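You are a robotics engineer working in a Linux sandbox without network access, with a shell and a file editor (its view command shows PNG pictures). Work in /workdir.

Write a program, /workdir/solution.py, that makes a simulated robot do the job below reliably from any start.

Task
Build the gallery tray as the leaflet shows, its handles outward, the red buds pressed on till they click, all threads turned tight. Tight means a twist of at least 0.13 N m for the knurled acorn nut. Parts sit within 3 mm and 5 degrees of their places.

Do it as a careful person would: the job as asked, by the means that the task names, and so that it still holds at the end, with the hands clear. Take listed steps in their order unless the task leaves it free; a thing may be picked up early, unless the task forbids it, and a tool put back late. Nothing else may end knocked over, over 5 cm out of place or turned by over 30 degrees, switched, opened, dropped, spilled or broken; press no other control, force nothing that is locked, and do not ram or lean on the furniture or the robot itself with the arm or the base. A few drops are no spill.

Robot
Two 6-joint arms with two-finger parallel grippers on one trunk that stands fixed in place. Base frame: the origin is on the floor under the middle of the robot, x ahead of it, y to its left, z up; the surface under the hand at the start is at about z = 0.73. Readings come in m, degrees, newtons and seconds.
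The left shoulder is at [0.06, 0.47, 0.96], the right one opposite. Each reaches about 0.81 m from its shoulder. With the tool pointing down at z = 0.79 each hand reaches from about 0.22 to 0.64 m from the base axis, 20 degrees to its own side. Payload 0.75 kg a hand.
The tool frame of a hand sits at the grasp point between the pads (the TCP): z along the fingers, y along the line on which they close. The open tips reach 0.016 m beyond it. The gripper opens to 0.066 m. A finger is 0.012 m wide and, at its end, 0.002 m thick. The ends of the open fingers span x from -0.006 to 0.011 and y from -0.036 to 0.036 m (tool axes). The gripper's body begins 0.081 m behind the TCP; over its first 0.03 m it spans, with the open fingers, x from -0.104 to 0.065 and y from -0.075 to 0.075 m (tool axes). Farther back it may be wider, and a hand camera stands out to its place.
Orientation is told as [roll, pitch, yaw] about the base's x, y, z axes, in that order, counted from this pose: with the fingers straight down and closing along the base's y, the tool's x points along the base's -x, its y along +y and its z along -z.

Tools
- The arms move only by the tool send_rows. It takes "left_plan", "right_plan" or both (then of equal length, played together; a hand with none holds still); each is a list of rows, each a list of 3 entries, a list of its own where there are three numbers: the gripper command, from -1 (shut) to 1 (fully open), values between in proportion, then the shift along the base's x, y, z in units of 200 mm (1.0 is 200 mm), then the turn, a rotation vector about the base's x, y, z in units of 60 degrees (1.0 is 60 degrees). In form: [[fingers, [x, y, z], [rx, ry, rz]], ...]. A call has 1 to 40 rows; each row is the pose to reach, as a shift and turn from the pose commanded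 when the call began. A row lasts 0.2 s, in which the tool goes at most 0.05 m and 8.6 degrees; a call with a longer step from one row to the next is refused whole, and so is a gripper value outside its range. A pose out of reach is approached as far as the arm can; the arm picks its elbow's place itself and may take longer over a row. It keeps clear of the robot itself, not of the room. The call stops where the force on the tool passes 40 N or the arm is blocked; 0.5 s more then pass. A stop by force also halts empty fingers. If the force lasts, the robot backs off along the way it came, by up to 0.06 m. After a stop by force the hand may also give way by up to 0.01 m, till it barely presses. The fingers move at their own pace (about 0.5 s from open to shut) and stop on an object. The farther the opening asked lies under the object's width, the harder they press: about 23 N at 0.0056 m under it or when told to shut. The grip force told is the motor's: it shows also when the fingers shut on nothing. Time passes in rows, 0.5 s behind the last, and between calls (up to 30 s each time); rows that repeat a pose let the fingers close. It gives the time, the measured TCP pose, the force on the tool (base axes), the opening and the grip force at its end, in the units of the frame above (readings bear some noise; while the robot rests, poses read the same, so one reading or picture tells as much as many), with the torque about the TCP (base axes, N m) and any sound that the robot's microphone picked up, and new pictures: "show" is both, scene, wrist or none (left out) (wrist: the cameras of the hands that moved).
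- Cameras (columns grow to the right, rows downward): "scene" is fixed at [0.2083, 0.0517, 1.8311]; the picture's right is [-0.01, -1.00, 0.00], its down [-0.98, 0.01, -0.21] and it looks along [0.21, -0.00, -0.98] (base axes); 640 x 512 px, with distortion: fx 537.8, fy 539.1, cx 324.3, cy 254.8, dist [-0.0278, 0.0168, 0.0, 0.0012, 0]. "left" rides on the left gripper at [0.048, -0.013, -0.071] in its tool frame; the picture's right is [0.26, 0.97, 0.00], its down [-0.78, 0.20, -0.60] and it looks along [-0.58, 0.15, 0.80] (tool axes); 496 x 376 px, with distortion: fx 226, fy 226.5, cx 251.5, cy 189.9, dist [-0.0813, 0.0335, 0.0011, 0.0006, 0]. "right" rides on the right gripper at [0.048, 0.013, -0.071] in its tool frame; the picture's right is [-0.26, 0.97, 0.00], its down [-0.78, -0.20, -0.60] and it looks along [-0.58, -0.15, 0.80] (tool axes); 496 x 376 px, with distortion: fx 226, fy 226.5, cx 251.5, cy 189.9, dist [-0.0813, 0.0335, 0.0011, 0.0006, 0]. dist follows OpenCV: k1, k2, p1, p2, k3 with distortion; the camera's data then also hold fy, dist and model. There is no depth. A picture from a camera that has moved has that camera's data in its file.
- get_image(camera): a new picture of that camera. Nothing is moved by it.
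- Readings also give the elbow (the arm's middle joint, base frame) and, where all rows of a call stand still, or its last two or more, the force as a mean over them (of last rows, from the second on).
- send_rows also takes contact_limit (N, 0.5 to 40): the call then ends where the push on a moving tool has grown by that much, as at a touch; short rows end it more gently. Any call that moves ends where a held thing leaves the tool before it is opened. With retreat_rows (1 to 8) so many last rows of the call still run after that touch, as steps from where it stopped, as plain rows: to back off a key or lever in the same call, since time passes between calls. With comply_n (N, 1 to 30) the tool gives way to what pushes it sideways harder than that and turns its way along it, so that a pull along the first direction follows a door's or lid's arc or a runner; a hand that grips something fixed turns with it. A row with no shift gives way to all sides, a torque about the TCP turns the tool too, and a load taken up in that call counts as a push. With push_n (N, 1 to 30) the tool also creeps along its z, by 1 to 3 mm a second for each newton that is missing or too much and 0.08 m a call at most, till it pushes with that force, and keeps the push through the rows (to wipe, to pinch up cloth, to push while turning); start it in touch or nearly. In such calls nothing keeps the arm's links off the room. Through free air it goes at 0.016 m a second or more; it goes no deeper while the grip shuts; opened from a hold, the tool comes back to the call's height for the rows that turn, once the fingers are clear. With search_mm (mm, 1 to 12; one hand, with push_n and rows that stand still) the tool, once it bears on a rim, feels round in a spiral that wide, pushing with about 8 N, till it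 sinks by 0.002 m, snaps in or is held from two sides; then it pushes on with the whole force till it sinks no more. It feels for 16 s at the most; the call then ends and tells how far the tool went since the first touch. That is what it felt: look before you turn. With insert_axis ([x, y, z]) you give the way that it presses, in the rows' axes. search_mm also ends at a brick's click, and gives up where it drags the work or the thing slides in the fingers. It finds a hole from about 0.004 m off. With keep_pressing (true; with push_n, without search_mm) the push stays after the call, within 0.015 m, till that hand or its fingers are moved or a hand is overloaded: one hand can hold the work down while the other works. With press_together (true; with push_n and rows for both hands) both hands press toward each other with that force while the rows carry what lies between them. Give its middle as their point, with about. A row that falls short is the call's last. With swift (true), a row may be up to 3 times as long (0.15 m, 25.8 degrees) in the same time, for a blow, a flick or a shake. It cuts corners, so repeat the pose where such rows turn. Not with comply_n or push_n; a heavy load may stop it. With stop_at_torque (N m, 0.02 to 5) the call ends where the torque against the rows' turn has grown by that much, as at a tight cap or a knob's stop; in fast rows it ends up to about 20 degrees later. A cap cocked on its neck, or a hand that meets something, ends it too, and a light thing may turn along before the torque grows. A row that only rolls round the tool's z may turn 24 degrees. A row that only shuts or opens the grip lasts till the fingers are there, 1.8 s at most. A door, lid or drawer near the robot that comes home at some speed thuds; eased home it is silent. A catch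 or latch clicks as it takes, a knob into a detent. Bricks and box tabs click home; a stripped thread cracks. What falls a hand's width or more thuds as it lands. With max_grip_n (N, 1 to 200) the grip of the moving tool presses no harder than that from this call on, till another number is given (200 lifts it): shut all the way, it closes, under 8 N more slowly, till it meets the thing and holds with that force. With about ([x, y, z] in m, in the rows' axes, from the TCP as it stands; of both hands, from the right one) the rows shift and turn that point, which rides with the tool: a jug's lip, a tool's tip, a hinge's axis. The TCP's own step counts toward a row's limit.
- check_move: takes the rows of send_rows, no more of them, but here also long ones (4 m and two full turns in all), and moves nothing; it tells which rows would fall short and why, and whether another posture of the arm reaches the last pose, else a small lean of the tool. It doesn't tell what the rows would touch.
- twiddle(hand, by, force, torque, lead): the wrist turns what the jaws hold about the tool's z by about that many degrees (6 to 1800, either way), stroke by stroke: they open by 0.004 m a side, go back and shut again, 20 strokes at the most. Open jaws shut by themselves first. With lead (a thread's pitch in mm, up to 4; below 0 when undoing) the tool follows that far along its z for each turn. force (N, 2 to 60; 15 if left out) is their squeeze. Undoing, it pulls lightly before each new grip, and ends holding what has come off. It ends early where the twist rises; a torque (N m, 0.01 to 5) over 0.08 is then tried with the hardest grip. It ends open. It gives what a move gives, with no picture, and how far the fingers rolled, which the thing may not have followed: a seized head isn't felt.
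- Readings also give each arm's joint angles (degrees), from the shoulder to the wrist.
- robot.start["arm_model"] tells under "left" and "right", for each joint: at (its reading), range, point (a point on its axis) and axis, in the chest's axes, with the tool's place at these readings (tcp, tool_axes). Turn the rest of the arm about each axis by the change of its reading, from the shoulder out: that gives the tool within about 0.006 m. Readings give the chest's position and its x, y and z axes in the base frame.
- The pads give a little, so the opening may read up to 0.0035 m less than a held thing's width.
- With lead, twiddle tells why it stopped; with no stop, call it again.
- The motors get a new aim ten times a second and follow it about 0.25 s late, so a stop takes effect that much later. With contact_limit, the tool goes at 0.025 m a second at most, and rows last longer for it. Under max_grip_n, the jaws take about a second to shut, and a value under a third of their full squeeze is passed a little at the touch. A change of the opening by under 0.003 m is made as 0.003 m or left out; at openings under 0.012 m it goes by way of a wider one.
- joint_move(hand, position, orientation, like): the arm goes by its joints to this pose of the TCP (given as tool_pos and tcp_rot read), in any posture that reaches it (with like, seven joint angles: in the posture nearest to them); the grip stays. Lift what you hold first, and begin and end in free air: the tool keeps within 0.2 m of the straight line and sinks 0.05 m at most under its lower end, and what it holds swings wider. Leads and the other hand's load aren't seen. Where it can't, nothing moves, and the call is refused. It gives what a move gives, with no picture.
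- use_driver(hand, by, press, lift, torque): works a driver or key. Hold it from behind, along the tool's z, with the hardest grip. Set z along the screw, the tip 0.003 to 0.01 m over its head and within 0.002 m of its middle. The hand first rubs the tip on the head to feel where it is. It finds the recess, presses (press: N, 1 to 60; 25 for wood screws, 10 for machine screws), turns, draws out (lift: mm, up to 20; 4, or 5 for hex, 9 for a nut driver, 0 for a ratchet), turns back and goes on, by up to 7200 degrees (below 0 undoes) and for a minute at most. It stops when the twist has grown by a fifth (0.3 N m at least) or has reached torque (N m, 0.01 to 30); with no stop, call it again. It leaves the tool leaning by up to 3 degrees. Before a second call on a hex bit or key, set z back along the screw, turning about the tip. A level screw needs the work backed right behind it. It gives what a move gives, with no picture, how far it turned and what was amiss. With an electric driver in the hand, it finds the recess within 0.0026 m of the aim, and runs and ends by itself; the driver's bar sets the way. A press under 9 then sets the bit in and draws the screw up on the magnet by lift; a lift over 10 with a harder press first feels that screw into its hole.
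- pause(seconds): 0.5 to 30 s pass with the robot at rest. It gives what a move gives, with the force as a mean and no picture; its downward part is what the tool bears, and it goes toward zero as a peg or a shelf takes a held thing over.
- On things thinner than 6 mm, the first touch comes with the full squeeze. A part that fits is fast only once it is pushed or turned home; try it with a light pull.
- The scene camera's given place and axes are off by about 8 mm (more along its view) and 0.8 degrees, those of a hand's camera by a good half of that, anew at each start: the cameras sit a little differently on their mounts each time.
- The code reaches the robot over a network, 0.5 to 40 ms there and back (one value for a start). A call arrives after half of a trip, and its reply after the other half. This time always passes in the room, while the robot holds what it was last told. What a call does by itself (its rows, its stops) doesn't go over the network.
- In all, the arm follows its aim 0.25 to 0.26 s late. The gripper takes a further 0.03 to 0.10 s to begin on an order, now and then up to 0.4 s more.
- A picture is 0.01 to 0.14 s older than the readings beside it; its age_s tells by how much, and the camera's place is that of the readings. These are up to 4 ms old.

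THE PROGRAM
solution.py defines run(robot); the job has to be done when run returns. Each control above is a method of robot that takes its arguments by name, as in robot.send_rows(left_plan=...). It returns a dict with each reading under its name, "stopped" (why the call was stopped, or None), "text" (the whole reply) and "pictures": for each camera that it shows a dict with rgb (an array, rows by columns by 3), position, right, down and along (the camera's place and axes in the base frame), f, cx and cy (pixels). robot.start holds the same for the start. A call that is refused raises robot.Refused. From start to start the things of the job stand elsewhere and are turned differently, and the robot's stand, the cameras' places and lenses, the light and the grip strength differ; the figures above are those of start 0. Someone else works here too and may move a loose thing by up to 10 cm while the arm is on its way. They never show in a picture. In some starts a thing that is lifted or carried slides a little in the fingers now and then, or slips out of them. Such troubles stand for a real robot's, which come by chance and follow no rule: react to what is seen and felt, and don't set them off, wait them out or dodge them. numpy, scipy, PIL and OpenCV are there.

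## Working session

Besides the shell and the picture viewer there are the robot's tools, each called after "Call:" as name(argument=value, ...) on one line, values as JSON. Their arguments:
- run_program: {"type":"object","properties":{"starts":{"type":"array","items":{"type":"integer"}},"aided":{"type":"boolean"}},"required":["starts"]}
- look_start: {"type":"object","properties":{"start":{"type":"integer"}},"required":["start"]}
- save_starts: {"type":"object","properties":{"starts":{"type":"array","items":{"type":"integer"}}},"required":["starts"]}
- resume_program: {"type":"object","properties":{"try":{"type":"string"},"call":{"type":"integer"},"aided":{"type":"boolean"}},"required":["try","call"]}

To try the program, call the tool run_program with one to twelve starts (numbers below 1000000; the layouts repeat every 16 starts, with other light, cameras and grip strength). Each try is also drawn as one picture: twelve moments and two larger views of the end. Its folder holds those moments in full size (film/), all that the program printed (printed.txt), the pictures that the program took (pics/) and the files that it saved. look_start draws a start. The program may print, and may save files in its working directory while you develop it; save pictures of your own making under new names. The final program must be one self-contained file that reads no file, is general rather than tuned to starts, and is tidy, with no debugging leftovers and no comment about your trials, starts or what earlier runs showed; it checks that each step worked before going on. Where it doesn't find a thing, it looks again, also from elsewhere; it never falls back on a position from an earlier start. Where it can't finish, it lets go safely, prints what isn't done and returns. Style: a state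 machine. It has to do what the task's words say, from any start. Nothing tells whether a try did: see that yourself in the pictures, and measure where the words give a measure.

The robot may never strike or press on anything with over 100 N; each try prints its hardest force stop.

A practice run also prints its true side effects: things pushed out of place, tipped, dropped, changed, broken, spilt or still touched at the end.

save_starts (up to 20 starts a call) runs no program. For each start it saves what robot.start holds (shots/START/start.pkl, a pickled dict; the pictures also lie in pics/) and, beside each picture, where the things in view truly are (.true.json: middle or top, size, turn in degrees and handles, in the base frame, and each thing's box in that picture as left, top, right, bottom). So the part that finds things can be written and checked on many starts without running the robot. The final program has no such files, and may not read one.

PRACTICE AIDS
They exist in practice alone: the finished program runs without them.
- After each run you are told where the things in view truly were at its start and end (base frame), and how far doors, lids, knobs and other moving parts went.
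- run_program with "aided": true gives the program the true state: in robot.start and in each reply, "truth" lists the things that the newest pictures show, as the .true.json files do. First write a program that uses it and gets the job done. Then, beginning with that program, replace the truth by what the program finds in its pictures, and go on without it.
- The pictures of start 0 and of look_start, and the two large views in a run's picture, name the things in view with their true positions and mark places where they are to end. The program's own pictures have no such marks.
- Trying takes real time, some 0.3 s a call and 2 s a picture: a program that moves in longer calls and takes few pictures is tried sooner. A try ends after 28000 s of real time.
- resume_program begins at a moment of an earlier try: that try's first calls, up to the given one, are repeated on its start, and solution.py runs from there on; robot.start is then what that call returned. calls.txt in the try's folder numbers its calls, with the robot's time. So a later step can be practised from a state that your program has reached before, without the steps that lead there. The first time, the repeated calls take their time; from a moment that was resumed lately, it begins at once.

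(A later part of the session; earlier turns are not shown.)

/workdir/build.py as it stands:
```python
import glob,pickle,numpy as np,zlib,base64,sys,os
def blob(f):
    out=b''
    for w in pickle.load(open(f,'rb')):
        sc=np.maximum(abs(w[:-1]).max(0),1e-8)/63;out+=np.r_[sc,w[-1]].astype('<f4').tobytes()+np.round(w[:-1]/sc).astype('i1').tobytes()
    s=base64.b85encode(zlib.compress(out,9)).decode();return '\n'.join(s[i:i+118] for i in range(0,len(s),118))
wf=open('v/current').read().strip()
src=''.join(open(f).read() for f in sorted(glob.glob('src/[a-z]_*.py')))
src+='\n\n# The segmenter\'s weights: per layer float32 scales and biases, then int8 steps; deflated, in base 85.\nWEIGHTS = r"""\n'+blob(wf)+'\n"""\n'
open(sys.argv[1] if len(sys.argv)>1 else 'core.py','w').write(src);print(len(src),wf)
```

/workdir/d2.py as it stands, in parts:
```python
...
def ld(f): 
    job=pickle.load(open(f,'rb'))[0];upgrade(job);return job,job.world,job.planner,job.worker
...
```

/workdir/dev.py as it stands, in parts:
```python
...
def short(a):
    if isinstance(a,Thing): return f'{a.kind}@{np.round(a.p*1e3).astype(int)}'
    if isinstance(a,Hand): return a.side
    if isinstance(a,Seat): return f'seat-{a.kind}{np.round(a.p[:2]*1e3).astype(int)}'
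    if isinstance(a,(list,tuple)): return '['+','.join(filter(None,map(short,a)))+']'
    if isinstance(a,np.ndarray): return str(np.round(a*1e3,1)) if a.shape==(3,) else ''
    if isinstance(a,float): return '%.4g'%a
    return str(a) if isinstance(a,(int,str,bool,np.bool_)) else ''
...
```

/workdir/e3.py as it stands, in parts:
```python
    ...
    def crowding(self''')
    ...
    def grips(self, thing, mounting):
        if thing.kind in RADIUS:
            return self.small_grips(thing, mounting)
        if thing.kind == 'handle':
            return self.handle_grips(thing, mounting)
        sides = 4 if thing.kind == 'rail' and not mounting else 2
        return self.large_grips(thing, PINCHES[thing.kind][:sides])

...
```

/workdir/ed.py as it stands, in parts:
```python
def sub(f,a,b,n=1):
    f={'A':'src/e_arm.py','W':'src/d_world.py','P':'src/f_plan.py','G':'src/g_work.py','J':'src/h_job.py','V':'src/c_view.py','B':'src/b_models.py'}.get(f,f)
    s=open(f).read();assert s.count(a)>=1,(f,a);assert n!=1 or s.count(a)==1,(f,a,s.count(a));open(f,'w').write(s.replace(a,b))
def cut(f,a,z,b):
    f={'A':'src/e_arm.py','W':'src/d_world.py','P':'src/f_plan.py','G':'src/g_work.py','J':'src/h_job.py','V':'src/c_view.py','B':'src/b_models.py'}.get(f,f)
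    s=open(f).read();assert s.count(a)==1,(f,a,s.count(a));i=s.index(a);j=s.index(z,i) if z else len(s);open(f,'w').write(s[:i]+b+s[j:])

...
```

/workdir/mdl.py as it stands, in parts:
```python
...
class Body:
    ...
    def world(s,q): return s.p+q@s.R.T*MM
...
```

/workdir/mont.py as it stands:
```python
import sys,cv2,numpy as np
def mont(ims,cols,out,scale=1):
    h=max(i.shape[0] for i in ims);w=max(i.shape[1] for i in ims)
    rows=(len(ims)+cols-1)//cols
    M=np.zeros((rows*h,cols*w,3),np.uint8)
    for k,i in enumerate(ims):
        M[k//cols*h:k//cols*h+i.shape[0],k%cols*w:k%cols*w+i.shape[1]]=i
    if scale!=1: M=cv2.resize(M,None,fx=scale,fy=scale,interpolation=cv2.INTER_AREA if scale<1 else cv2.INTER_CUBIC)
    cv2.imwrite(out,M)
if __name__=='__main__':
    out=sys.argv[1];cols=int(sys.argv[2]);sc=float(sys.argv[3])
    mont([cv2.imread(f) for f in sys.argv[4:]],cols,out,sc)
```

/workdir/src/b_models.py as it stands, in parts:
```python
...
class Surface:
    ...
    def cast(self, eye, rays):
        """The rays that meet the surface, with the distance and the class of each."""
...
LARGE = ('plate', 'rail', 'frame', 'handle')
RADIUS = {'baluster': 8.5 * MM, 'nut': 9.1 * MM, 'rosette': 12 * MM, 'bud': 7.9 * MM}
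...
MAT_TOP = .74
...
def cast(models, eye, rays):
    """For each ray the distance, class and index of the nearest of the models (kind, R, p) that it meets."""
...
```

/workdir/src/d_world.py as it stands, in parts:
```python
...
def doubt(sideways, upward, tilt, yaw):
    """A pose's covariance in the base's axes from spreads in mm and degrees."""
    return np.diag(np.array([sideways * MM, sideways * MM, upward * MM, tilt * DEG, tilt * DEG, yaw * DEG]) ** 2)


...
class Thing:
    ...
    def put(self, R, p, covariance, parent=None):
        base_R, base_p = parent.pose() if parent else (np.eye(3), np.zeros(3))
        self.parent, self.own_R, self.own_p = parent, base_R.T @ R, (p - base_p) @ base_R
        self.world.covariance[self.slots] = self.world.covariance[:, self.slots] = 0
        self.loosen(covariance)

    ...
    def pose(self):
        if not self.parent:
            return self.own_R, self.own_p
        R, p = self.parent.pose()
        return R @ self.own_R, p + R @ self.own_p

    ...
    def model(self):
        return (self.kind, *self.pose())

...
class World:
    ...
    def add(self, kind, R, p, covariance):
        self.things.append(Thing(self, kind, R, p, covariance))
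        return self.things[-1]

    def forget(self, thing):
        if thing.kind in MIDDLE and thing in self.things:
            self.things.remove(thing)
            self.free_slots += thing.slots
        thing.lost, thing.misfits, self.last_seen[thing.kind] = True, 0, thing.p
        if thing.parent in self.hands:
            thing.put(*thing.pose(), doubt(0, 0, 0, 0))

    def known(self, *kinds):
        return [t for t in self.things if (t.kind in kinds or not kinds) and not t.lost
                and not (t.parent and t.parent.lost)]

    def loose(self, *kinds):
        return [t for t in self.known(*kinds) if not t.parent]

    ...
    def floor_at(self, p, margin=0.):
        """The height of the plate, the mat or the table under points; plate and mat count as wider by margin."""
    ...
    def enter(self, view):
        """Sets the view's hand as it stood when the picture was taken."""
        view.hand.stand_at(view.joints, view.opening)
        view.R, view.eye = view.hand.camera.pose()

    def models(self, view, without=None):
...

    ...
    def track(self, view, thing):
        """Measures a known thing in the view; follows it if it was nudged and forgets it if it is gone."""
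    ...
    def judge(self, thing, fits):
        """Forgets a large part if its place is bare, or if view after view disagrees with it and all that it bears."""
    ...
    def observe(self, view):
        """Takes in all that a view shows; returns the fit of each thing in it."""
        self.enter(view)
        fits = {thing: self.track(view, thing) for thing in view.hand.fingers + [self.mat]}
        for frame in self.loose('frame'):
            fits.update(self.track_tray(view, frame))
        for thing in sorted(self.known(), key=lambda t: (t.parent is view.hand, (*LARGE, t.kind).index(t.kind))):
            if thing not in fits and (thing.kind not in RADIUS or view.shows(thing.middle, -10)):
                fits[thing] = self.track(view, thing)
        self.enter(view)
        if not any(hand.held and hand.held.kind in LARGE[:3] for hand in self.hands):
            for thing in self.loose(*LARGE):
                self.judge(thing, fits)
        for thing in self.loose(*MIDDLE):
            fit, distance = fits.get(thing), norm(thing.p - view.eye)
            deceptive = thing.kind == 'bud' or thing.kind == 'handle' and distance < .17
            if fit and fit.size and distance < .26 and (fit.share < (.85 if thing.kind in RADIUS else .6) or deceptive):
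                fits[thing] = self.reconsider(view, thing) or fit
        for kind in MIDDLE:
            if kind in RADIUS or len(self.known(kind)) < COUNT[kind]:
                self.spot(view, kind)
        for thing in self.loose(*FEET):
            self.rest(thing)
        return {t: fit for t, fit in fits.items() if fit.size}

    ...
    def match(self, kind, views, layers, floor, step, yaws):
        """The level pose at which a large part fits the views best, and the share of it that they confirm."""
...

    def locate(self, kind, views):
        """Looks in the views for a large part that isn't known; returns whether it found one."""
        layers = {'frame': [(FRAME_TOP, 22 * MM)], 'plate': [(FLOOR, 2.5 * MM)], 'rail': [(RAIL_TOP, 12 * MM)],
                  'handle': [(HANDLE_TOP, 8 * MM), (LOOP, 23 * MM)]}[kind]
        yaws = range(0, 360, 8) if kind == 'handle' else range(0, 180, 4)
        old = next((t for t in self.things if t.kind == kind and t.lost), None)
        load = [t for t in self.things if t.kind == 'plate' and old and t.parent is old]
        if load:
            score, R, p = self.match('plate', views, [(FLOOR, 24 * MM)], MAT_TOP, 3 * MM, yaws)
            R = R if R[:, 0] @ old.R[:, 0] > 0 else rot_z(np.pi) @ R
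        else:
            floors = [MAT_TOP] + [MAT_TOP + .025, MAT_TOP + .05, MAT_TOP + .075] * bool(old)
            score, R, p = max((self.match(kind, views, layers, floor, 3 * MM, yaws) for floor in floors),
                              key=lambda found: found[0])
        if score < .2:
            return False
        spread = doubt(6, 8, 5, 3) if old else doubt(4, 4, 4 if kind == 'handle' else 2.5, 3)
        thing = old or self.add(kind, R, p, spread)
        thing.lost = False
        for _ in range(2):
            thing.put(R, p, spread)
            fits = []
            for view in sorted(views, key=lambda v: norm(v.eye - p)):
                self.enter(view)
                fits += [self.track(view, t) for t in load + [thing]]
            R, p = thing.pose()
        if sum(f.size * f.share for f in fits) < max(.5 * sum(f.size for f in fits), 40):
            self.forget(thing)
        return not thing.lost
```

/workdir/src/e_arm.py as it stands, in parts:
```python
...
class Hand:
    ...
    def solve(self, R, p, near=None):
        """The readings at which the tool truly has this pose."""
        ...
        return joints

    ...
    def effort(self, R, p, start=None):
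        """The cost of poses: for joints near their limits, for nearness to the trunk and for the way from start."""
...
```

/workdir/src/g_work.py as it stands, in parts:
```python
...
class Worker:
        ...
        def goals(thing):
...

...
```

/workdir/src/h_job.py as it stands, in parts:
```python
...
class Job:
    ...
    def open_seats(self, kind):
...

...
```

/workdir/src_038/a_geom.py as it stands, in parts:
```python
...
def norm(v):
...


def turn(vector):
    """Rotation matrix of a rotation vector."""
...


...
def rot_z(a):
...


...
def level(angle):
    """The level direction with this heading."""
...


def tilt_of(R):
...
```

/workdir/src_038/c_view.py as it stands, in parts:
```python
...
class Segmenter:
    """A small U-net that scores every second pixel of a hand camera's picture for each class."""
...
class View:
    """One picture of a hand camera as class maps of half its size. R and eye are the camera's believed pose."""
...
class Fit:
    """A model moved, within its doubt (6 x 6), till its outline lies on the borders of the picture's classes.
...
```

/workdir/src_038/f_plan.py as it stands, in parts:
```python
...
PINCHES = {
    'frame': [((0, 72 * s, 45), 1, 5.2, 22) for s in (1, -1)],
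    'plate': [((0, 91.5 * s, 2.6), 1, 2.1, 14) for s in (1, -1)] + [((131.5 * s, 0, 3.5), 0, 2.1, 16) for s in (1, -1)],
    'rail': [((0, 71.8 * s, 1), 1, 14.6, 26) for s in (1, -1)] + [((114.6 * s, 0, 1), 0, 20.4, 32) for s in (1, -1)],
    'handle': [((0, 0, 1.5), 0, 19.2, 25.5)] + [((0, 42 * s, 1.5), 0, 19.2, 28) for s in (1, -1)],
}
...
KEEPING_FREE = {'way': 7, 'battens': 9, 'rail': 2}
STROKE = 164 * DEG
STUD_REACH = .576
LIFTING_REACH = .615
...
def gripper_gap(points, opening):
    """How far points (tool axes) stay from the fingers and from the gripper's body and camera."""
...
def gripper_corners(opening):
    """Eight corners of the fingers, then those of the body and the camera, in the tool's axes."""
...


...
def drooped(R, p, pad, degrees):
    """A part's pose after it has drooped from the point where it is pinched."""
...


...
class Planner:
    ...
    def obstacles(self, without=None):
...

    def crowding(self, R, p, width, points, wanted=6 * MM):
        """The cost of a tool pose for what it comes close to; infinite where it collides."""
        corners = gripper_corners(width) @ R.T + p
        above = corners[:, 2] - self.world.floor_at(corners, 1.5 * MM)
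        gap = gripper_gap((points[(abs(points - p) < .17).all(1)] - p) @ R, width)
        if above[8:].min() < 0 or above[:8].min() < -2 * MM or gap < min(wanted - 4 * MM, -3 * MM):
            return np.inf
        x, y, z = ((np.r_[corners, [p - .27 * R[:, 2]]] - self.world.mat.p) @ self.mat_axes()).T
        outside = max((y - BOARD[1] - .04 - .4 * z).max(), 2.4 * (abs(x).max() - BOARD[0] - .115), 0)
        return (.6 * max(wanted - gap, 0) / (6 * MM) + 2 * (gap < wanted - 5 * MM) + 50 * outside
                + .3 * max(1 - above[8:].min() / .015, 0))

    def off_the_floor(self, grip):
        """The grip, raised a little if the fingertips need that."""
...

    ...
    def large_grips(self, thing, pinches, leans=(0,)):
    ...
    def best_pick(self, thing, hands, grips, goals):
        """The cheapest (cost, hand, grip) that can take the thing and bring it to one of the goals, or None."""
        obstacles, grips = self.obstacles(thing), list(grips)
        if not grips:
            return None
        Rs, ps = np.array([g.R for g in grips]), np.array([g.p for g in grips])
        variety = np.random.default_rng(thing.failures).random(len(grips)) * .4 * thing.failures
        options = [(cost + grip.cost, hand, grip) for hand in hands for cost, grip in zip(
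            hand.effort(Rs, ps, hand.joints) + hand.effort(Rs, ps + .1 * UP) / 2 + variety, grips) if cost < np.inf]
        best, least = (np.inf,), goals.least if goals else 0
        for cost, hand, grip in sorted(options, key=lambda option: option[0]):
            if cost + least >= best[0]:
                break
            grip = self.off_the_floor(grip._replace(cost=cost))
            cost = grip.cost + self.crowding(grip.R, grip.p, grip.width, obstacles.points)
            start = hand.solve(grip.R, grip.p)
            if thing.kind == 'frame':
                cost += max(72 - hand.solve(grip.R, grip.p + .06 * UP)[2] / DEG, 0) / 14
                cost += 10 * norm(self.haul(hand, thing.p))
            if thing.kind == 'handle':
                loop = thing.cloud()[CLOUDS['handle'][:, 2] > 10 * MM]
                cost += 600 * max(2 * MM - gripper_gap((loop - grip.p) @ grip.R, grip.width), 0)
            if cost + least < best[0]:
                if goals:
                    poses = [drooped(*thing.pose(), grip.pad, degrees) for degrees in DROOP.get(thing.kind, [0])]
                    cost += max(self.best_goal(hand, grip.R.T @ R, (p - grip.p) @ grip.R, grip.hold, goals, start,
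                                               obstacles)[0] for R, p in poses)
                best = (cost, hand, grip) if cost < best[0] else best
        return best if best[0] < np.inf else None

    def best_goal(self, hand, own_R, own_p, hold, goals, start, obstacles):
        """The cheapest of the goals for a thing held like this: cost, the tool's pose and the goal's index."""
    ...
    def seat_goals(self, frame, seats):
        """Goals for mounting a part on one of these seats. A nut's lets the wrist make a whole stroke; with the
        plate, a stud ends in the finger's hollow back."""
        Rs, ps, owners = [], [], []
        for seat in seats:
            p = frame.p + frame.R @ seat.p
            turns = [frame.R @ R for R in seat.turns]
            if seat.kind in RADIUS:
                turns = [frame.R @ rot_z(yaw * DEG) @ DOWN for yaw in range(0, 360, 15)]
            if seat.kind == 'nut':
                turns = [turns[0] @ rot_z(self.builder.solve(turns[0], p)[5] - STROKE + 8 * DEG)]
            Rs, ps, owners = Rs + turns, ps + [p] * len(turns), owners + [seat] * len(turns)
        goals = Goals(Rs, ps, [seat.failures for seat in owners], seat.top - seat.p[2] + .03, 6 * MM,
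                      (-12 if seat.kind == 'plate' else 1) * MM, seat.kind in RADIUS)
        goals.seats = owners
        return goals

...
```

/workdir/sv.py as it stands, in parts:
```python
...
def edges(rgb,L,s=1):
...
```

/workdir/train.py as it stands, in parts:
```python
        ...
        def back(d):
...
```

```bash
cd /workdir; cat sv.py | head -40; cat th.py; cat d2.py; rm -f v/m.png; M=r Z=1 C=2 python sv.py 040_start63 133 142 149 151
```

```text
"""sv.py run n... : snapshots with the believed outlines, and the CNN's labels"""
from dev import *
import mont,glob,types
PAL=np.array([[0,0,0],[60,60,60],[0,90,0],[255,220,150],[160,120,60],[255,0,255],[120,40,40],[255,140,0],[255,255,0],[150,150,0],[180,220,255],[70,100,160],[0,200,200],[0,0,255],[255,255,255],[255,170,200],[150,70,120],[0,255,0],[0,140,90],[200,255,120],[255,0,0],[130,0,60],[90,0,160]],'u1')
_r={}
def load(f):
    d=pickle.load(open(f,'rb'));v=object.__new__(View);v.focal,v.centre,v.lens,v.size=d['focal'],d['centre'],d['lens'],np.array([496,376]);v.R=np.eye(3);k=tuple(v.focal)
    if k not in _r:
        if len(_r)>4: _r.clear()
        y,x=np.mgrid[:376,:496];_r[k]=v.rays(np.c_[x.ravel(),y.ravel()])
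    v.all=_r[k];v.R,v.eye=d['R'],d['eye'];v.rgb=cv2.imread(f[:-3]+'png')[...,::-1].copy();v.d=d;v.T=[(t['kind'],t['R'],t['p']) for t in d['things']];return v
def edges(rgb,L,s=1):
    im=cv2.resize(rgb,None,fx=s,fy=s,interpolation=cv2.INTER_CUBIC);L=cv2.resize(L,None,fx=s,fy=s,interpolation=0);e=np.zeros(L.shape,bool);e[1:]|=L[1:]!=L[:-1];e[:,1:]|=L[:,1:]!=L[:,:-1]
    im[e]=(im[e]*.4+np.array([0,255,255])*.6).astype('u1');return im
if __name__=='__main__':
    run=sys.argv[1];mode=os.environ.get('M','oc');ims=[];seg=Segmenter();z=int(os.environ.get('Z',1))
    for n in sys.argv[2:]:
        r,n=n.split(':') if ':' in n else (run,n)
        v=load(f'runs/{r}/snap/{int(n):04d}.pkl');L=cast(v.T,v.eye,v.all@v.R.T)[1].reshape(376,496).astype('u1')
        for m in mode:
            im=edges(v.rgb,L,z) if m=='o' else cv2.resize(v.rgb,None,fx=z,fy=z,interpolation=cv2.INTER_CUBIC) if m=='r' else PAL[cv2.resize(seg(v.rgb),None,fx=2*z,fy=2*z).argmax(2)]
            if 'C' in os.environ: a,b,c,d=[int(x)*z for x in os.environ['C'].split(',')];im=im[b:d,a:c]
            im=im[...,::-1].copy();cv2.putText(im,n,(3,14),0,.5,(255,255,255));ims.append(im)
    mont.mont(ims,int(os.environ.get('W',4 if len(mode)==2 else 3)),'v/m.png')
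"""th.py run:n ... : handle spotting on single snapshots"""
from dev import *
import sv,mont,glob,types
from d2 import ld
seg=Segmenter();ims=[]
for a in sys.argv[1:]:
    r,n=a.split(':');n=int(n);ck=max(f for f in glob.glob(f'runs/{r}/ck/0*.pkl') if int(f[-8:-4])<=n);job,W,P,w=ld(ck)
    s=sv.load(f'runs/{r}/snap/{n:04d}.pkl');d=s.d;h=w.left if d['side']=='left' else w.right
    v=View(h,dict(f=d['focal'][0],fy=d['focal'][1],cx=d['centre'][0],cy=d['centre'][1],dist=d['lens'],rgb=s.rgb),seg(s.rgb));v.joints,v.opening=d['joints'],d['opening'];h.errors[:]=d['errors'];h.camera.own_R,h.camera.own_p=d['he']
    for t in W.loose('handle'): W.forget(t)
    t0=time.time();fits=W.observe(v);dt=time.time()-t0
    print(a,'%.1fs'%dt,[(short(t),'roll %.0f pitch %.0f'%(np.arctan2(-t.R[2,0],t.R[2,2])/DEG,np.arcsin(t.R[2,1])/DEG),versus(t,d['truth']),'%.2f'%W.track(v,t).share) for t in W.loose('handle')],[(np.round(np.array(u['centre'])*1e3),u['tilt']) for u in d['truth'] if 'handle' in u['name']])
    L=cast([t.model() for t in W.known('handle')],v.eye,s.all@v.R.T)[1].reshape(376,496).astype('u1');im=sv.edges(s.rgb,L)[...,::-1].copy();cv2.putText(im,a,(3,14),0,.5,(255,255,255));ims.append(im[:260])
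mont.mont(ims,4,'v/m.png')
from dev import *
import glob,__main__
class Obj: pass
class Arm: pass
__main__.Obj,__main__.Arm=Obj,Arm
def ld(f): 
    job=pickle.load(open(f,'rb'))[0];upgrade(job);return job,job.world,job.planner,job.worker
if __name__=='__main__':
  for f in sys.argv[1:]:
    job,W,P,w=ld(f);t=W.known('plate')[0];h=w.left;goals=P.seat_goals(w.frame,job.open_seats('plate'));ob=P.obstacles(t)
    print(f,short(w.frame),heading(w.frame.R[:,0])/DEG,short(t),'effort',P.plate_effort(*w.frame.pose()))
    for g in P.grips(t,True):
        e=h.effort(g.R,g.p)
        if e==np.inf: continue
        out=[]
        for d in(1,12,23):
            R,p=drooped(*t.pose(),g.pad,d);Rs,ps,_=goals.tool_poses(g.R.T@R,(p-g.p)@g.R);k=np.argmin(P.span(ps))
            out.append('%.1f q%s/%d c%.1f'%(P.best_goal(h,g.R.T@R,(p-g.p)@g.R,g.hold,goals,h.solve(g.R,g.p),ob)[0],np.round(h.solve(Rs[k],ps[k])/DEG).astype(int)[1:],h.solve(Rs[k],ps[k]+goals.rise*UP)[2]/DEG,P.crowding(Rs[k],ps[k],g.hold+.006,ob.points,.001)))
        print(short(g.pad),'%.1f %.1f %.1f'%(g.cost,e,P.crowding(g.R,P.off_the_floor(g).p,g.width,ob.points)),out)Traceback (most recent call last):
  File "/workdir/sv.py", line 22, in <module>
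    if 'C' in os.environ: a,b,c,d=[int(x)*z for x in os.environ['C'].split(',')];im=im[b:d,a:c]
                          ^^^^^^^
ValueError: not enough values to unpack (expected 4, got 1)
```

```bash
cd /workdir; rm -f v/m.png; M=rc W=4 python sv.py 040_start63 133 142 149 151; ls runs/040_start63/snap | sed -n 30,70p | tr '\n' ' '
```

```text
0043.png 0045.pkl 0045.png 0052.pkl 0052.png 0054.pkl 0054.png 0062.pkl 0062.png 0065.pkl 0065.png 0067.pkl 0067.png 0069.pkl 0069.png 0078.pkl 0078.png 0084.pkl 0084.png 0087.pkl 0087.png 0094.pkl 0094.png 0101.pkl 0101.png 0105.pkl 0105.png 0109.pkl 0109.png 0113.pkl 0113.png 0122.pkl 0122.png 0126.pkl 0126.png 0127.pkl 0127.png 0129.pkl 0129.png 0130.pkl 0130.png 
```

View /workdir/v/m.png

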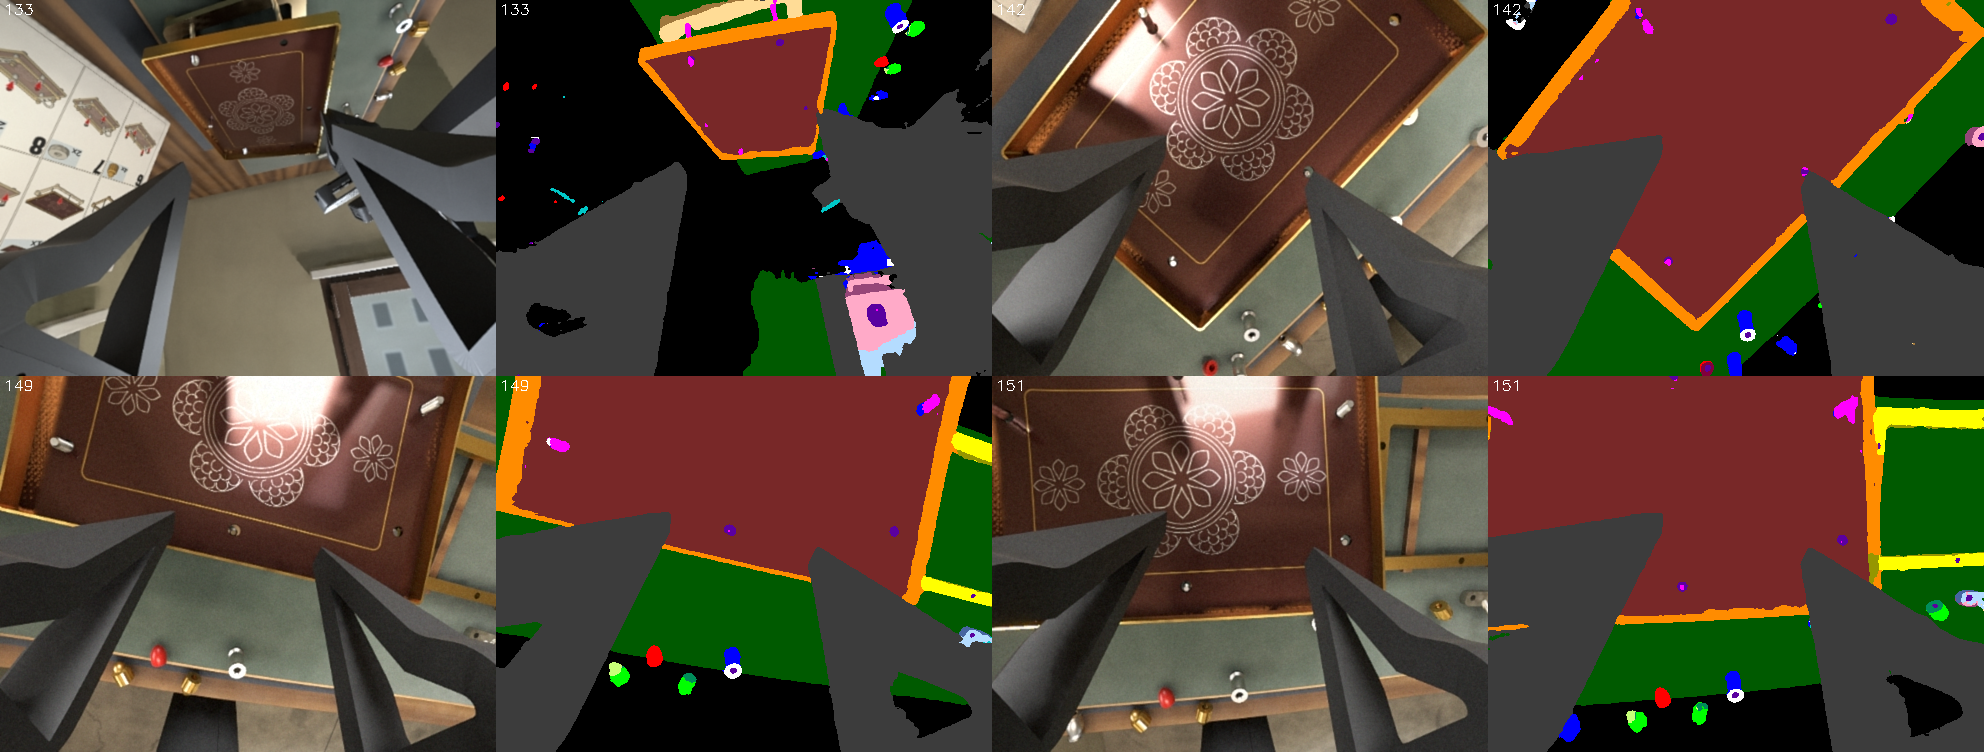

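```bash
cd /workdir; sed -n '/^class View/,$p' src/c_view.py; cat ed.py
```

```text
class View:
    """One picture of a hand camera as class maps of half its size. R and eye are the camera's believed pose."""

    def __init__(self, hand, picture, scores):
        self.hand, self.joints, self.opening = hand, hand.joints.copy(), hand.opening
        self.focal = np.array([picture['f'], picture.get('fy', picture['f'])])
        self.centre = np.array([picture['cx'], picture['cy']])
        self.lens = np.array(picture.get('dist', np.zeros(5)), float)
        self.size = np.array(picture['rgb'].shape[1::-1])
        scores = np.ascontiguousarray(scores.transpose(2, 0, 1))
        self.labels, top = scores.argmax(0), scores.max(0)
        second = np.where(scores == top, -99, scores).max(0)
        margins = list(scores - np.where(scores == top, second, top))
        for group in GROUPS:
            own = np.isin(range(len(scores)), group)
            margins.append(scores[own].max(0) - scores[~own].max(0))
        self.margins = np.concatenate(margins)
        self.chances = np.exp(np.maximum(scores - top, -30))
        self.chances /= self.chances.sum(0)
        self.R, self.eye = np.eye(3), np.zeros(3)

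    def project(self, points):
        seen = (points - self.eye) @ self.R
        x, y = np.moveaxis(seen[..., :2] / np.maximum(seen[..., 2:], 1e-3), -1, 0)
        r2 = np.minimum(x * x + y * y, 4)
        k1, k2, p1, p2, _ = self.lens
        gain = 1 + r2 * (k1 + r2 * k2)
        return self.centre + self.focal * np.stack([x * gain + 2 * p1 * x * y + p2 * (r2 + 2 * x * x),
                                                    y * gain + 2 * p2 * x * y + p1 * (r2 + 2 * y * y)], -1)

    def rays(self, pixels):
        matrix = np.array([[self.focal[0], 0, self.centre[0]], [0, self.focal[1], self.centre[1]], [0, 0, 1]])
        flat = cv2.undistortPointsIter(np.asarray(pixels, float).reshape(-1, 1, 2), matrix, self.lens, None, None,
                                       (cv2.TERM_CRITERIA_COUNT, 10, 0)).reshape(-1, 2)
        return unit(np.c_[flat, np.ones(len(flat))]) @ self.R.T

    def shows(self, points, border=3):
        pixels, ahead = self.project(points), (points - self.eye) @ self.R[:, 2]
        inside = ((pixels > border) & (pixels < self.size - 1 - border)).all(-1)
        return inside & (ahead > np.maximum(.02, .5 * np.linalg.norm(points - self.eye, axis=-1)))

    def label_at(self, pixels):
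        cells = np.clip((pixels + .5) / 2, 0, self.size // 2 - 1).astype(int)
        return self.labels[cells[..., 1], cells[..., 0]]

    def misses(self, points):
        """Whether these points lie near and in plain view, above the gripper, with nothing there but the ground."""
        pixels = self.project(points)
        plain = self.shows(points) & (pixels[:, 1] < self.size[1] / 2) & (norm(points[0] - self.eye) < .28)
        return np.mean(plain & np.isin(self.label_at(pixels), (OTHER, MAT, FLOOR))) > .75

    def outline(self, model, others, reach, certain):
        """The part of a model's outline that is in the picture, within reach (m) and hidden by nothing."""
        kind, R, p = model
        edges = [s.outline((self.eye - p) @ R) for s in SHAPES[kind]]
        own = np.concatenate([s.points[e] for s, e in zip(SHAPES[kind], edges)])
        spans = np.concatenate([s.spans[e] for s, e in zip(SHAPES[kind], edges)])
        points = own @ R.T + p
        distance = np.linalg.norm(points - self.eye, axis=1)
        keep = self.shows(points) & (distance < reach)
        if kind.startswith('finger'):
            keep &= own[:, 2] > -12 * MM
        if keep.sum() < 6:
            return None
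        own, points, distance = own[keep], points[keep], distance[keep]
        pixels = self.project(points)
        along = (self.project(points + spans[keep] @ R.T / 100) - pixels) * 100
        normals = unit(along[:, ::-1] * [1, -1])
        sides = np.stack([pixels - .5 * normals, pixels + .5 * normals], 1)
        far, classes, which = (a.reshape(-1, 2) for a in cast([model] + others, self.eye, self.rays(sides)))
        flip = (which[:, 1] == 0) & ((which[:, 0] != 0) | (classes[:, 0] == HOLE) | (far[:, 1] < far[:, 0] - 4 * MM))
        normals[flip], classes[flip], which[flip] = -normals[flip], classes[flip, ::-1], which[flip, ::-1]
        keep = (which[:, 0] == 0) & (classes[:, 0] != classes[:, 1]) & (far.min(1) > distance - 4 * MM)
        if not kind.startswith('finger'):
            keep &= (self.label_at(pixels + 2 * normals) != FINGER) | (which[:, 1] == 0) | (classes[:, 1] == FINGER)
            keep &= self.label_at(pixels - 2 * normals) != FINGER
        if kind == 'mat':
            keep &= (self.label_at(pixels + 2 * normals) <= MAT) & (self.label_at(pixels - 2 * normals) <= MAT)
        weights = np.minimum(np.linalg.norm(along, axis=1) / 3, 1.5)
        if weights[keep].sum() < 5:
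            return None
        inner = classes[:, 0]
        if kind in COUNT:
            inner = np.where(np.isin(classes, CLASSES[kind] + [HOLE]).all(1) | (inner == HOLE), inner,
                             HOLE + 1 + list(COUNT).index(kind))
            inner[certain & np.isin(classes[:, 0], BRIGHT[:-1]) & ~np.isin(classes[:, 1], BRIGHT)] = HOLE + len(GROUPS)
        return Outline(own[keep], normals[keep], inner[keep], classes[keep, 1], weights[keep])

    def borders(self, pixels, outline, reach):
        """How far along each normal, within reach (pixels), the inner class ends; nan where it doesn't."""
        steps = np.arange(-np.ceil(reach.max()), np.ceil(reach.max()) + 1)
        probes = pixels[:, None] + steps[:, None] * outline.normals[:, None]
        cells = np.clip((probes - .5) / 2, 0, self.size // 2 - 1).astype('f4')
        cells[..., 1] += outline.classes[:, None] * len(self.labels)
        margin = cv2.remap(self.margins, cells, None, cv2.INTER_LINEAR)
        ends = (margin[:, :-1] > 0) & (margin[:, 1:] <= 0)
        offsets = steps[:-1] + margin[:, :-1] / np.maximum(margin[:, :-1] - margin[:, 1:], 1e-6)
        offsets = np.where(ends & (abs(offsets) < reach[:, None]), offsets, np.inf)
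        offsets = offsets[np.arange(len(pixels)), abs(offsets).argmin(1)]
        past = pixels + (np.nan_to_num(offsets, posinf=0) + 1.5)[:, None] * outline.normals
        beyond = self.label_at(past)
        covered = (beyond == FINGER) & (outline.beyond != FINGER) & (outline.classes != FINGER)
        covered |= (outline.classes == MAT) & (beyond != OTHER)
        return np.where(np.isfinite(offsets) & ~covered, offsets, np.nan)


class Fit:
    """A model moved, within its doubt (6 x 6), till its outline lies on the borders of the picture's classes.

    share is how much of the outline then agrees, present how much of it shows the model's classes at all,
    strain how far the move goes against the doubt; information and pull describe the measurement.
    """

    def __init__(self, view, model, doubt, others, reach=.5, certain=False):
        kind, self.R, self.p = model
        self.shift, self.size, self.share, self.present, self.strain = np.zeros(6), 0., 0., 0., 0.
        self.bare, self.taken = 0., False
        prior = np.diag([0.] * 6 + [1 / .2 ** 2] + [1 / .12 ** 2] * 2)
        prior[:6, :6] = np.linalg.inv(doubt)
        outline, moved = None, np.inf
        for stage in range(8):
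            if moved > 1:
                outline, moved = view.outline((kind, self.R, self.p), others, reach, certain), 0
            if outline is None:
                self.size = 0.
                return
            points = outline.points @ self.R.T + self.p
            pixels = view.project(points)
            slope = ((view.project(points + 1e-5 * np.eye(3)[:, None]) - pixels) * outline.normals).sum(-1).T / 1e-5
            J = np.c_[slope, np.cross(points - self.p, slope), np.ones(len(points)), outline.normals]
            spread = np.sqrt(((J[:, :6] @ doubt) * J[:, :6]).sum(1))
            close = max(1.3, .85 * MM * view.focal[0] / np.linalg.norm(points - view.eye, axis=1).mean())
            least = 1.2 + close
            search = np.maximum(np.minimum(3 * spread + 2, 60) * .55 ** stage, least)
            offsets = view.borders(pixels, outline, search)
            found, offsets, step = np.isfinite(offsets), np.nan_to_num(offsets), np.zeros(9)
            for _ in range(4):
                miss = offsets - J @ step
                weights = found * outline.weights / (.16 * search) ** 2 / (1 + (miss / (.3 * search)) ** 2) / 2
                H, b = J.T @ (J * weights[:, None]), J.T @ (weights * offsets)
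                step = np.linalg.solve(H + prior, b - prior[:, :6] @ self.shift)
            b += H[:, :6] @ self.shift
            self.shift += step[:6]
            self.p, self.R = model[2] + self.shift[:3], turn(self.shift[3:]) @ model[1]
            change = abs(J[:, :6] @ step[:6]).max()
            moved += change
            if search.max() <= least and change < .5:
                break
        self.size = outline.weights.sum()
        self.share = outline.weights @ (found & (abs(offsets - J @ step) < close)) / self.size
        inner = view.label_at(pixels - 1.5 * outline.normals)
        alike = np.isin(inner, BRIGHT) & (outline.classes == HOLE + len(GROUPS))
        self.present = outline.weights @ (alike | np.isin(inner, CLASSES[kind] + [HOLE])) / self.size
        self.bare = outline.weights @ np.isin(inner, (OTHER, MAT)) / self.size
        self.strain = self.shift @ prior[:6, :6] @ self.shift
        blur = H[:6, 6:] @ np.linalg.inv((H + prior)[6:, 6:])
        H, b = H[:6, :6] - blur @ H[6:, :6], b[:6] - blur @ b[6:]
        floor = np.linalg.inv(np.eye(6) + H @ np.diag([(.08 * MM) ** 2] * 3 + [(.04 * DEG) ** 2] * 3))
        self.information, self.pull = floor @ H, floor @ b
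def sub(f,a,b,n=1):
    f={'A':'src/e_arm.py','W':'src/d_world.py','P':'src/f_plan.py','G':'src/g_work.py','J':'src/h_job.py','V':'src/c_view.py','B':'src/b_models.py'}.get(f,f)
    s=open(f).read();assert s.count(a)>=1,(f,a);assert n!=1 or s.count(a)==1,(f,a,s.count(a));open(f,'w').write(s.replace(a,b))
def cut(f,a,z,b):
    f={'A':'src/e_arm.py','W':'src/d_world.py','P':'src/f_plan.py','G':'src/g_work.py','J':'src/h_job.py','V':'src/c_view.py','B':'src/b_models.py'}.get(f,f)
    s=open(f).read();assert s.count(a)==1,(f,a,s.count(a));i=s.index(a);j=s.index(z,i) if z else len(s);open(f,'w').write(s[:i]+b+s[j:])

A,W,P,G,J,V,B='AWPGJVB'
```

```bash
cd /workdir; cp -r src src_040; python - <<'E'
from ed import *
cut(W,"    def locate(self, kind, views):",None,'''    def trial(self, kind, R, p, views):
        """Fits a large part to the views from a rough pose; returns how well they then bear it out, and the pose."""
        worth = {}
        for view in 2 * sorted(views, key=lambda v: norm(v.eye - p))[:4]:
            self.enter(view)
            fit = Fit(view, (kind, R, p), doubt(8, 12, 8, 4), self.models(view))
            R, p = (fit.R, fit.p) if fit.share > .35 else (R, p)
            worth[view] = fit.size * (fit.share - .5)
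        return sum(worth.values()), R, p

    def locate(self, kind, views):
        """Looks in the views for a large part that isn't known; returns whether it found one.

        One that was lost may have dropped, and may lie aslant on other things.
        """
        layers = {'frame': [(FRAME_TOP, 22 * MM)], 'plate': [(FLOOR, 2.5 * MM)], 'rail': [(RAIL_TOP, 12 * MM)],
                  'handle': [(HANDLE_TOP, 8 * MM), (LOOP, 23 * MM)]}[kind]
        yaws = range(0, 360, 8) if kind == 'handle' else range(0, 180, 4)
        old = next((t for t in self.things if t.kind == kind and t.lost), None)
        load = [t for t in self.things if t.kind == 'plate' and old and t.parent is old]
        if load:
            score, R, p = self.match('plate', views, [(FLOOR, 24 * MM)], MAT_TOP, 3 * MM, yaws)
            R = R if R[:, 0] @ old.R[:, 0] > 0 else rot_z(np.pi) @ R
        else:
            matches = [self.match(kind, views, layers, MAT_TOP + .025 * k, 3 * MM, yaws) for k in range(4 if old else 1)]
            score, R, p = max(matches, key=lambda found: found[0])
        if score < .2:
            return False
        if old and not load:
            slants = [np.eye(3)] + [turn(12 * DEG * level(angle * DEG)) for angle in range(0, 360, 90)]
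            starts = [(slant @ R, p) for _, R, p in matches for slant in slants]
            starts += [(old.R, old.p - drop * UP) for drop in (0, .015, .03)]
            _, R, p = max((self.trial(kind, R, p, views) for R, p in starts), key=lambda found: found[0])
        spread = doubt(6, 8, 5, 3) if old else doubt(4, 4, 4 if kind == 'handle' else 2.5, 3)
        thing = old or self.add(kind, R, p, spread)
        thing.lost = False
        for _ in range(2):
            thing.put(R, p, spread)
            fits = []
            for view in sorted(views, key=lambda v: norm(v.eye - p)):
                self.enter(view)
                fits += [self.track(view, t) for t in load + [thing]]
            R, p = thing.pose()
        if sum(f.size * f.share for f in fits) < max(.5 * sum(f.size for f in fits), 40):
            self.forget(thing)
        return not thing.lost
''')
sub(W,'''        if not any(hand.held and hand.held.kind in LARGE[:3] for hand in self.hands):
            for thing in self.loose(*LARGE):
                self.judge(thing, fits)
''','''        if not any(t.kind in LARGE[:3] and (t.lost or t.parent in self.hands) for t in self.things):
            for thing in self.loose(*LARGE):
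                self.judge(thing, fits)
''')
E
python build.py; cat > tl.py <<'E'
"""tl.py run ck kind n... : locate a lost large part in snapshots"""
from dev import *
import sv,mont
from d2 import ld
seg=Segmenter();r,ck,kind=sys.argv[1:4]
def mkview(w,r,n):
    s=sv.load(f'runs/{r}/snap/{int(n):04d}.pkl');d=s.d;h=w.left if d['side']=='left' else w.right
    v=View(h,dict(f=d['focal'][0],fy=d['focal'][1],cx=d['centre'][0],cy=d['centre'][1],dist=d['lens'],rgb=s.rgb),seg(s.rgb));v.joints,v.opening=d['joints'],d['opening'];return v,s
ims=[]
for grp in sys.argv[4:]:
    job,W,P,w=ld(f'runs/{r}/ck/{ck}.pkl')
    t=[t for t in W.things if t.kind==kind][0];W.forget(t)
    for h in W.hands: h.held=None
    vs=[mkview(w,r,n) for n in grp.split(',')];t0=time.time()
    for v,s in vs: W.observe(v)
    ok=W.locate(kind,[v for v,s in vs]);print(grp,ok,short(t),'tilt %.1f'%(tilt_of(t.R)/DEG),'%.1fs'%(time.time()-t0),[(np.round(np.array(u['centre'])*1e3),u['tilt']) for u in vs[-1][1].d['truth'] if kind in u['name']],[short(f) for f in W.known('frame')])
    v,s=vs[-1];W.enter(v);L=cast([t.model() for t in W.known(kind,'frame')],v.eye,s.all@v.R.T)[1].reshape(376,496).astype('u1');ims.append(sv.edges(s.rgb,L)[...,::-1].copy())
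    if ok:
        pl=P.best_pick(t,[w.left],P.grips(t,True),P.seat_goals(w.frame,job.open_seats(kind)) if kind!='frame' else None);print('   pick',pl and (round(pl[0],2),short(pl[2].pad)))
mont.mont(ims,4,'v/m.png')
E
rm -f v/m.png; python tl.py 040_start63 s0134 plate 142 149 142,149 149,151,155
```

```text
448756 v/w9.pkl
142 True plate@[541  45 810] tilt 10.7 3.7s [(array([542.,  45., 815.]), 11)] ['frame@[539  46 740]']
   pick None
149 True plate@[543  44 804] tilt 10.9 5.1s [(array([545.,  44., 811.]), 10)] ['frame@[539  46 740]']
   pick None
142,149 True plate@[545  44 807] tilt 10.4 8.2s [(array([545.,  44., 811.]), 10)] ['frame@[539  46 740]']
   pick None
149,151,155 True plate@[544  43 805] tilt 10.5 13.6s [(array([545.,  44., 811.]), 10)] ['frame@[539  46 740]']
   pick None
```

```bash
cd /workdir; cat >> tl.py <<'E'
if os.environ.get('D'):
    h=w.left;ob=P.obstacles(t);goals=P.seat_goals(w.frame,job.open_seats(kind))
    for g in P.grips(t,True):
        e=h.effort(g.R,g.p)
        if e==np.inf: continue
        g2=P.off_the_floor(g);c=gripper_corners(g.width)@g2.R.T+g2.p
        print(short(g.pad),'%.1f %.1f %.1f'%(g.cost,e,h.effort(g.R,g.p+.1*UP)),'crowd %.1f'%P.crowding(g.R,g2.p,g.width,ob.points),'gap %.1f'%(1e3*gripper_gap((ob.points-g2.p)@g.R,g.width)),np.round(1e3*(c[:,2]-W.floor_at(c,.0015)))[:8],[ '%.1f'%P.best_goal(h,g.R.T@R,(p-g.p)@g.R,g.hold,goals,h.solve(g.R,g.p),ob)[0] for R,p in [drooped(*t.pose(),g.pad,d) for d in DROOP[kind]]])
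E
D=1 python tl.py 040_start63 s0134 plate 142
```

```text
142 True plate@[541  45 810] tilt 10.7 5.1s [(array([542.,  45., 815.]), 11)] ['frame@[539  46 740]']
   pick None
[451.6  44.6 829.1] 0.4 0.2 inf crowd 0.0 gap 11.5 [ 91.   1.  92.   2. 100.   9. 103.  11.] ['inf', 'inf']
[451.6  44.6 829.1] 1.8 0.0 0.2 crowd 0.0 gap 11.6 [ 91.   1.  94.   3. 100.   8. 104.  13.] ['inf', 'inf']
[451.6  44.6 829.1] 0.4 0.4 inf crowd 0.0 gap 11.5 [  2.  92.   1.  91.  11. 103.   9. 100.] ['inf', 'inf']
[451.6  44.6 829.1] 1.8 0.0 0.4 crowd 0.0 gap 11.6 [  3.  94.   1.  91.  13. 104.   9. 100.] ['inf', 'inf']
```

```bash
cd /workdir; python - <<'E'
from ed import *
sub(P,'''        above = corners[:, 2] - self.world.floor_at(corners, 1.5 * MM)
        gap = gripper_gap(''','''        above = corners[:, 2] - (MAT_TOP if wanted == ASTRIDE else self.world.floor_at(corners, 1.5 * MM))
        gap = gripper_gap(''')
sub(P,'''STROKE = 164 * DEG
''','''# The room wanted by fingers on the plate over the frame, where a stud ends in the finger's hollow back.
ASTRIDE = -12 * MM
STROKE = 164 * DEG
''')
sub(P,'''(-12 if seat.kind == 'plate' else 1) * MM, seat.kind in RADIUS)''','''ASTRIDE if seat.kind == 'plate' else 1 * MM, seat.kind in RADIUS)''')
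sub(P,'''        """Goals for mounting a part on one of these seats. A nut's lets the wrist make a whole stroke; with the
        plate, a stud ends in the finger's hollow back."""''','''        """Goals for mounting a part on one of these seats. A nut's lets the wrist make a whole stroke."""''')
sub(P,'''        best, least = (np.inf,), goals.least if goals else 0
''','''        best, least = (np.inf,), goals.least if goals else 0
        wanted = ASTRIDE if thing.kind == 'plate' and not thing.parent and thing.p[2] > MAT_TOP + .02 else 6 * MM
''')
sub(P,'''self.crowding(grip.R, grip.p, grip.width, obstacles.points)''','''self.crowding(grip.R, grip.p, grip.width, obstacles.points, wanted)''')
sub(P,'''        return self.large_grips(thing, PINCHES[thing.kind][:sides])''','''        return self.large_grips(thing, PINCHES[thing.kind][:sides], (0,) if tilt_of(thing.R) < 4 * DEG else (0, 8, 16))''')
E
python build.py; D=1 python tl.py 040_start63 s0134 plate 142 | cut -c1-200
```

```text
449027 v/w9.pkl
142 True plate@[541  45 810] tilt 10.7 4.5s [(array([542.,  45., 815.]), 11)] ['frame@[539  46 740]']
   pick (np.float64(1.38), '[451.6  44.6 829.1]')
[451.6  44.6 829.1] 0.2 0.2 inf crowd 0.0 gap 12.7 [89.  1. 90.  1. 99. 11. 99. 11.] ['0.1', 'inf']
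[451.6  44.6 829.1] 0.4 0.0 0.3 crowd 0.0 gap 14.8 [88.  3. 88.  3. 97. 13. 97. 13.] ['0.0', 'inf']
[451.6  44.6 829.1] 0.4 0.2 inf crowd 0.0 gap 11.5 [ 91.   1.  92.   2. 100.   9. 103.  11.] ['0.1', '0.1']
[451.6  44.6 829.1] 0.6 0.0 0.3 crowd 0.0 gap 12.9 [ 89.   1.  91.   3.  98.  11. 101.  13.] ['0.0', 'inf']
[451.6  44.6 829.1] 0.8 0.0 0.0 crowd 0.0 gap 15.0 [88.  3. 90.  4. 96. 12. 99. 14.] ['0.0', 'inf']
[451.6  44.6 829.1] 0.8 0.3 inf crowd 0.0 gap 15.5 [90.  4. 88.  3. 99. 14. 97. 12.] ['0.1', 'inf']
[451.6  44.6 829.1] 1.8 0.0 0.2 crowd 0.0 gap 11.6 [ 91.   1.  94.   3. 100.   8. 104.  13.] ['0.0', '0.2']
[451.6  44.6 829.1] 2.0 0.0 0.0 crowd 0.0 gap 12.7 [ 89.   1.  92.   4.  97.  10. 102.  14.] ['0.0', 'inf']
[451.6  44.6 829.1] 2.2 0.0 0.0 crowd 0.0 gap 14.7 [ 88.   3.  91.   5.  96.  11. 100.  15.] ['0.0', 'inf']
[451.6  44.6 829.1] 0.2 0.4 inf crowd 0.0 gap 12.7 [ 1. 90.  1. 89. 11. 99. 11. 99.] ['0.1', '0.1']
[451.6  44.6 829.1] 0.4 0.0 inf crowd 0.0 gap 14.8 [ 3. 88.  3. 88. 13. 97. 13. 97.] ['0.0', '0.1']
[451.6  44.6 829.1] 0.4 0.4 inf crowd 0.0 gap 11.5 [  2.  92.   1.  91.  11. 103.   9. 100.] ['0.1', '0.1']
[451.6  44.6 829.1] 0.6 0.0 0.5 crowd 0.0 gap 12.9 [  3.  91.   1.  89.  13. 101.  11.  98.] ['0.0', '0.1']
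[451.6  44.6 829.1] 0.8 0.0 0.0 crowd 0.0 gap 15.0 [ 4. 90.  3. 88. 14. 99. 12. 97.] ['0.0', '0.1']
[451.6  44.6 829.1] 1.8 0.0 0.4 crowd 0.0 gap 11.6 [  3.  94.   1.  91.  13. 104.   9. 100.] ['0.0', '0.1']
[451.6  44.6 829.1] 2.0 0.0 0.0 crowd 0.0 gap 12.7 [  4.  92.   1.  89.  14. 102.  10.  98.] ['0.0', '0.3']
[451.6  44.6 829.1] 2.2 0.0 0.0 crowd 0.0 gap 14.7 [  5.  91.   3.  88.  16. 100.  12.  96.] ['0.0', '0.4']
```

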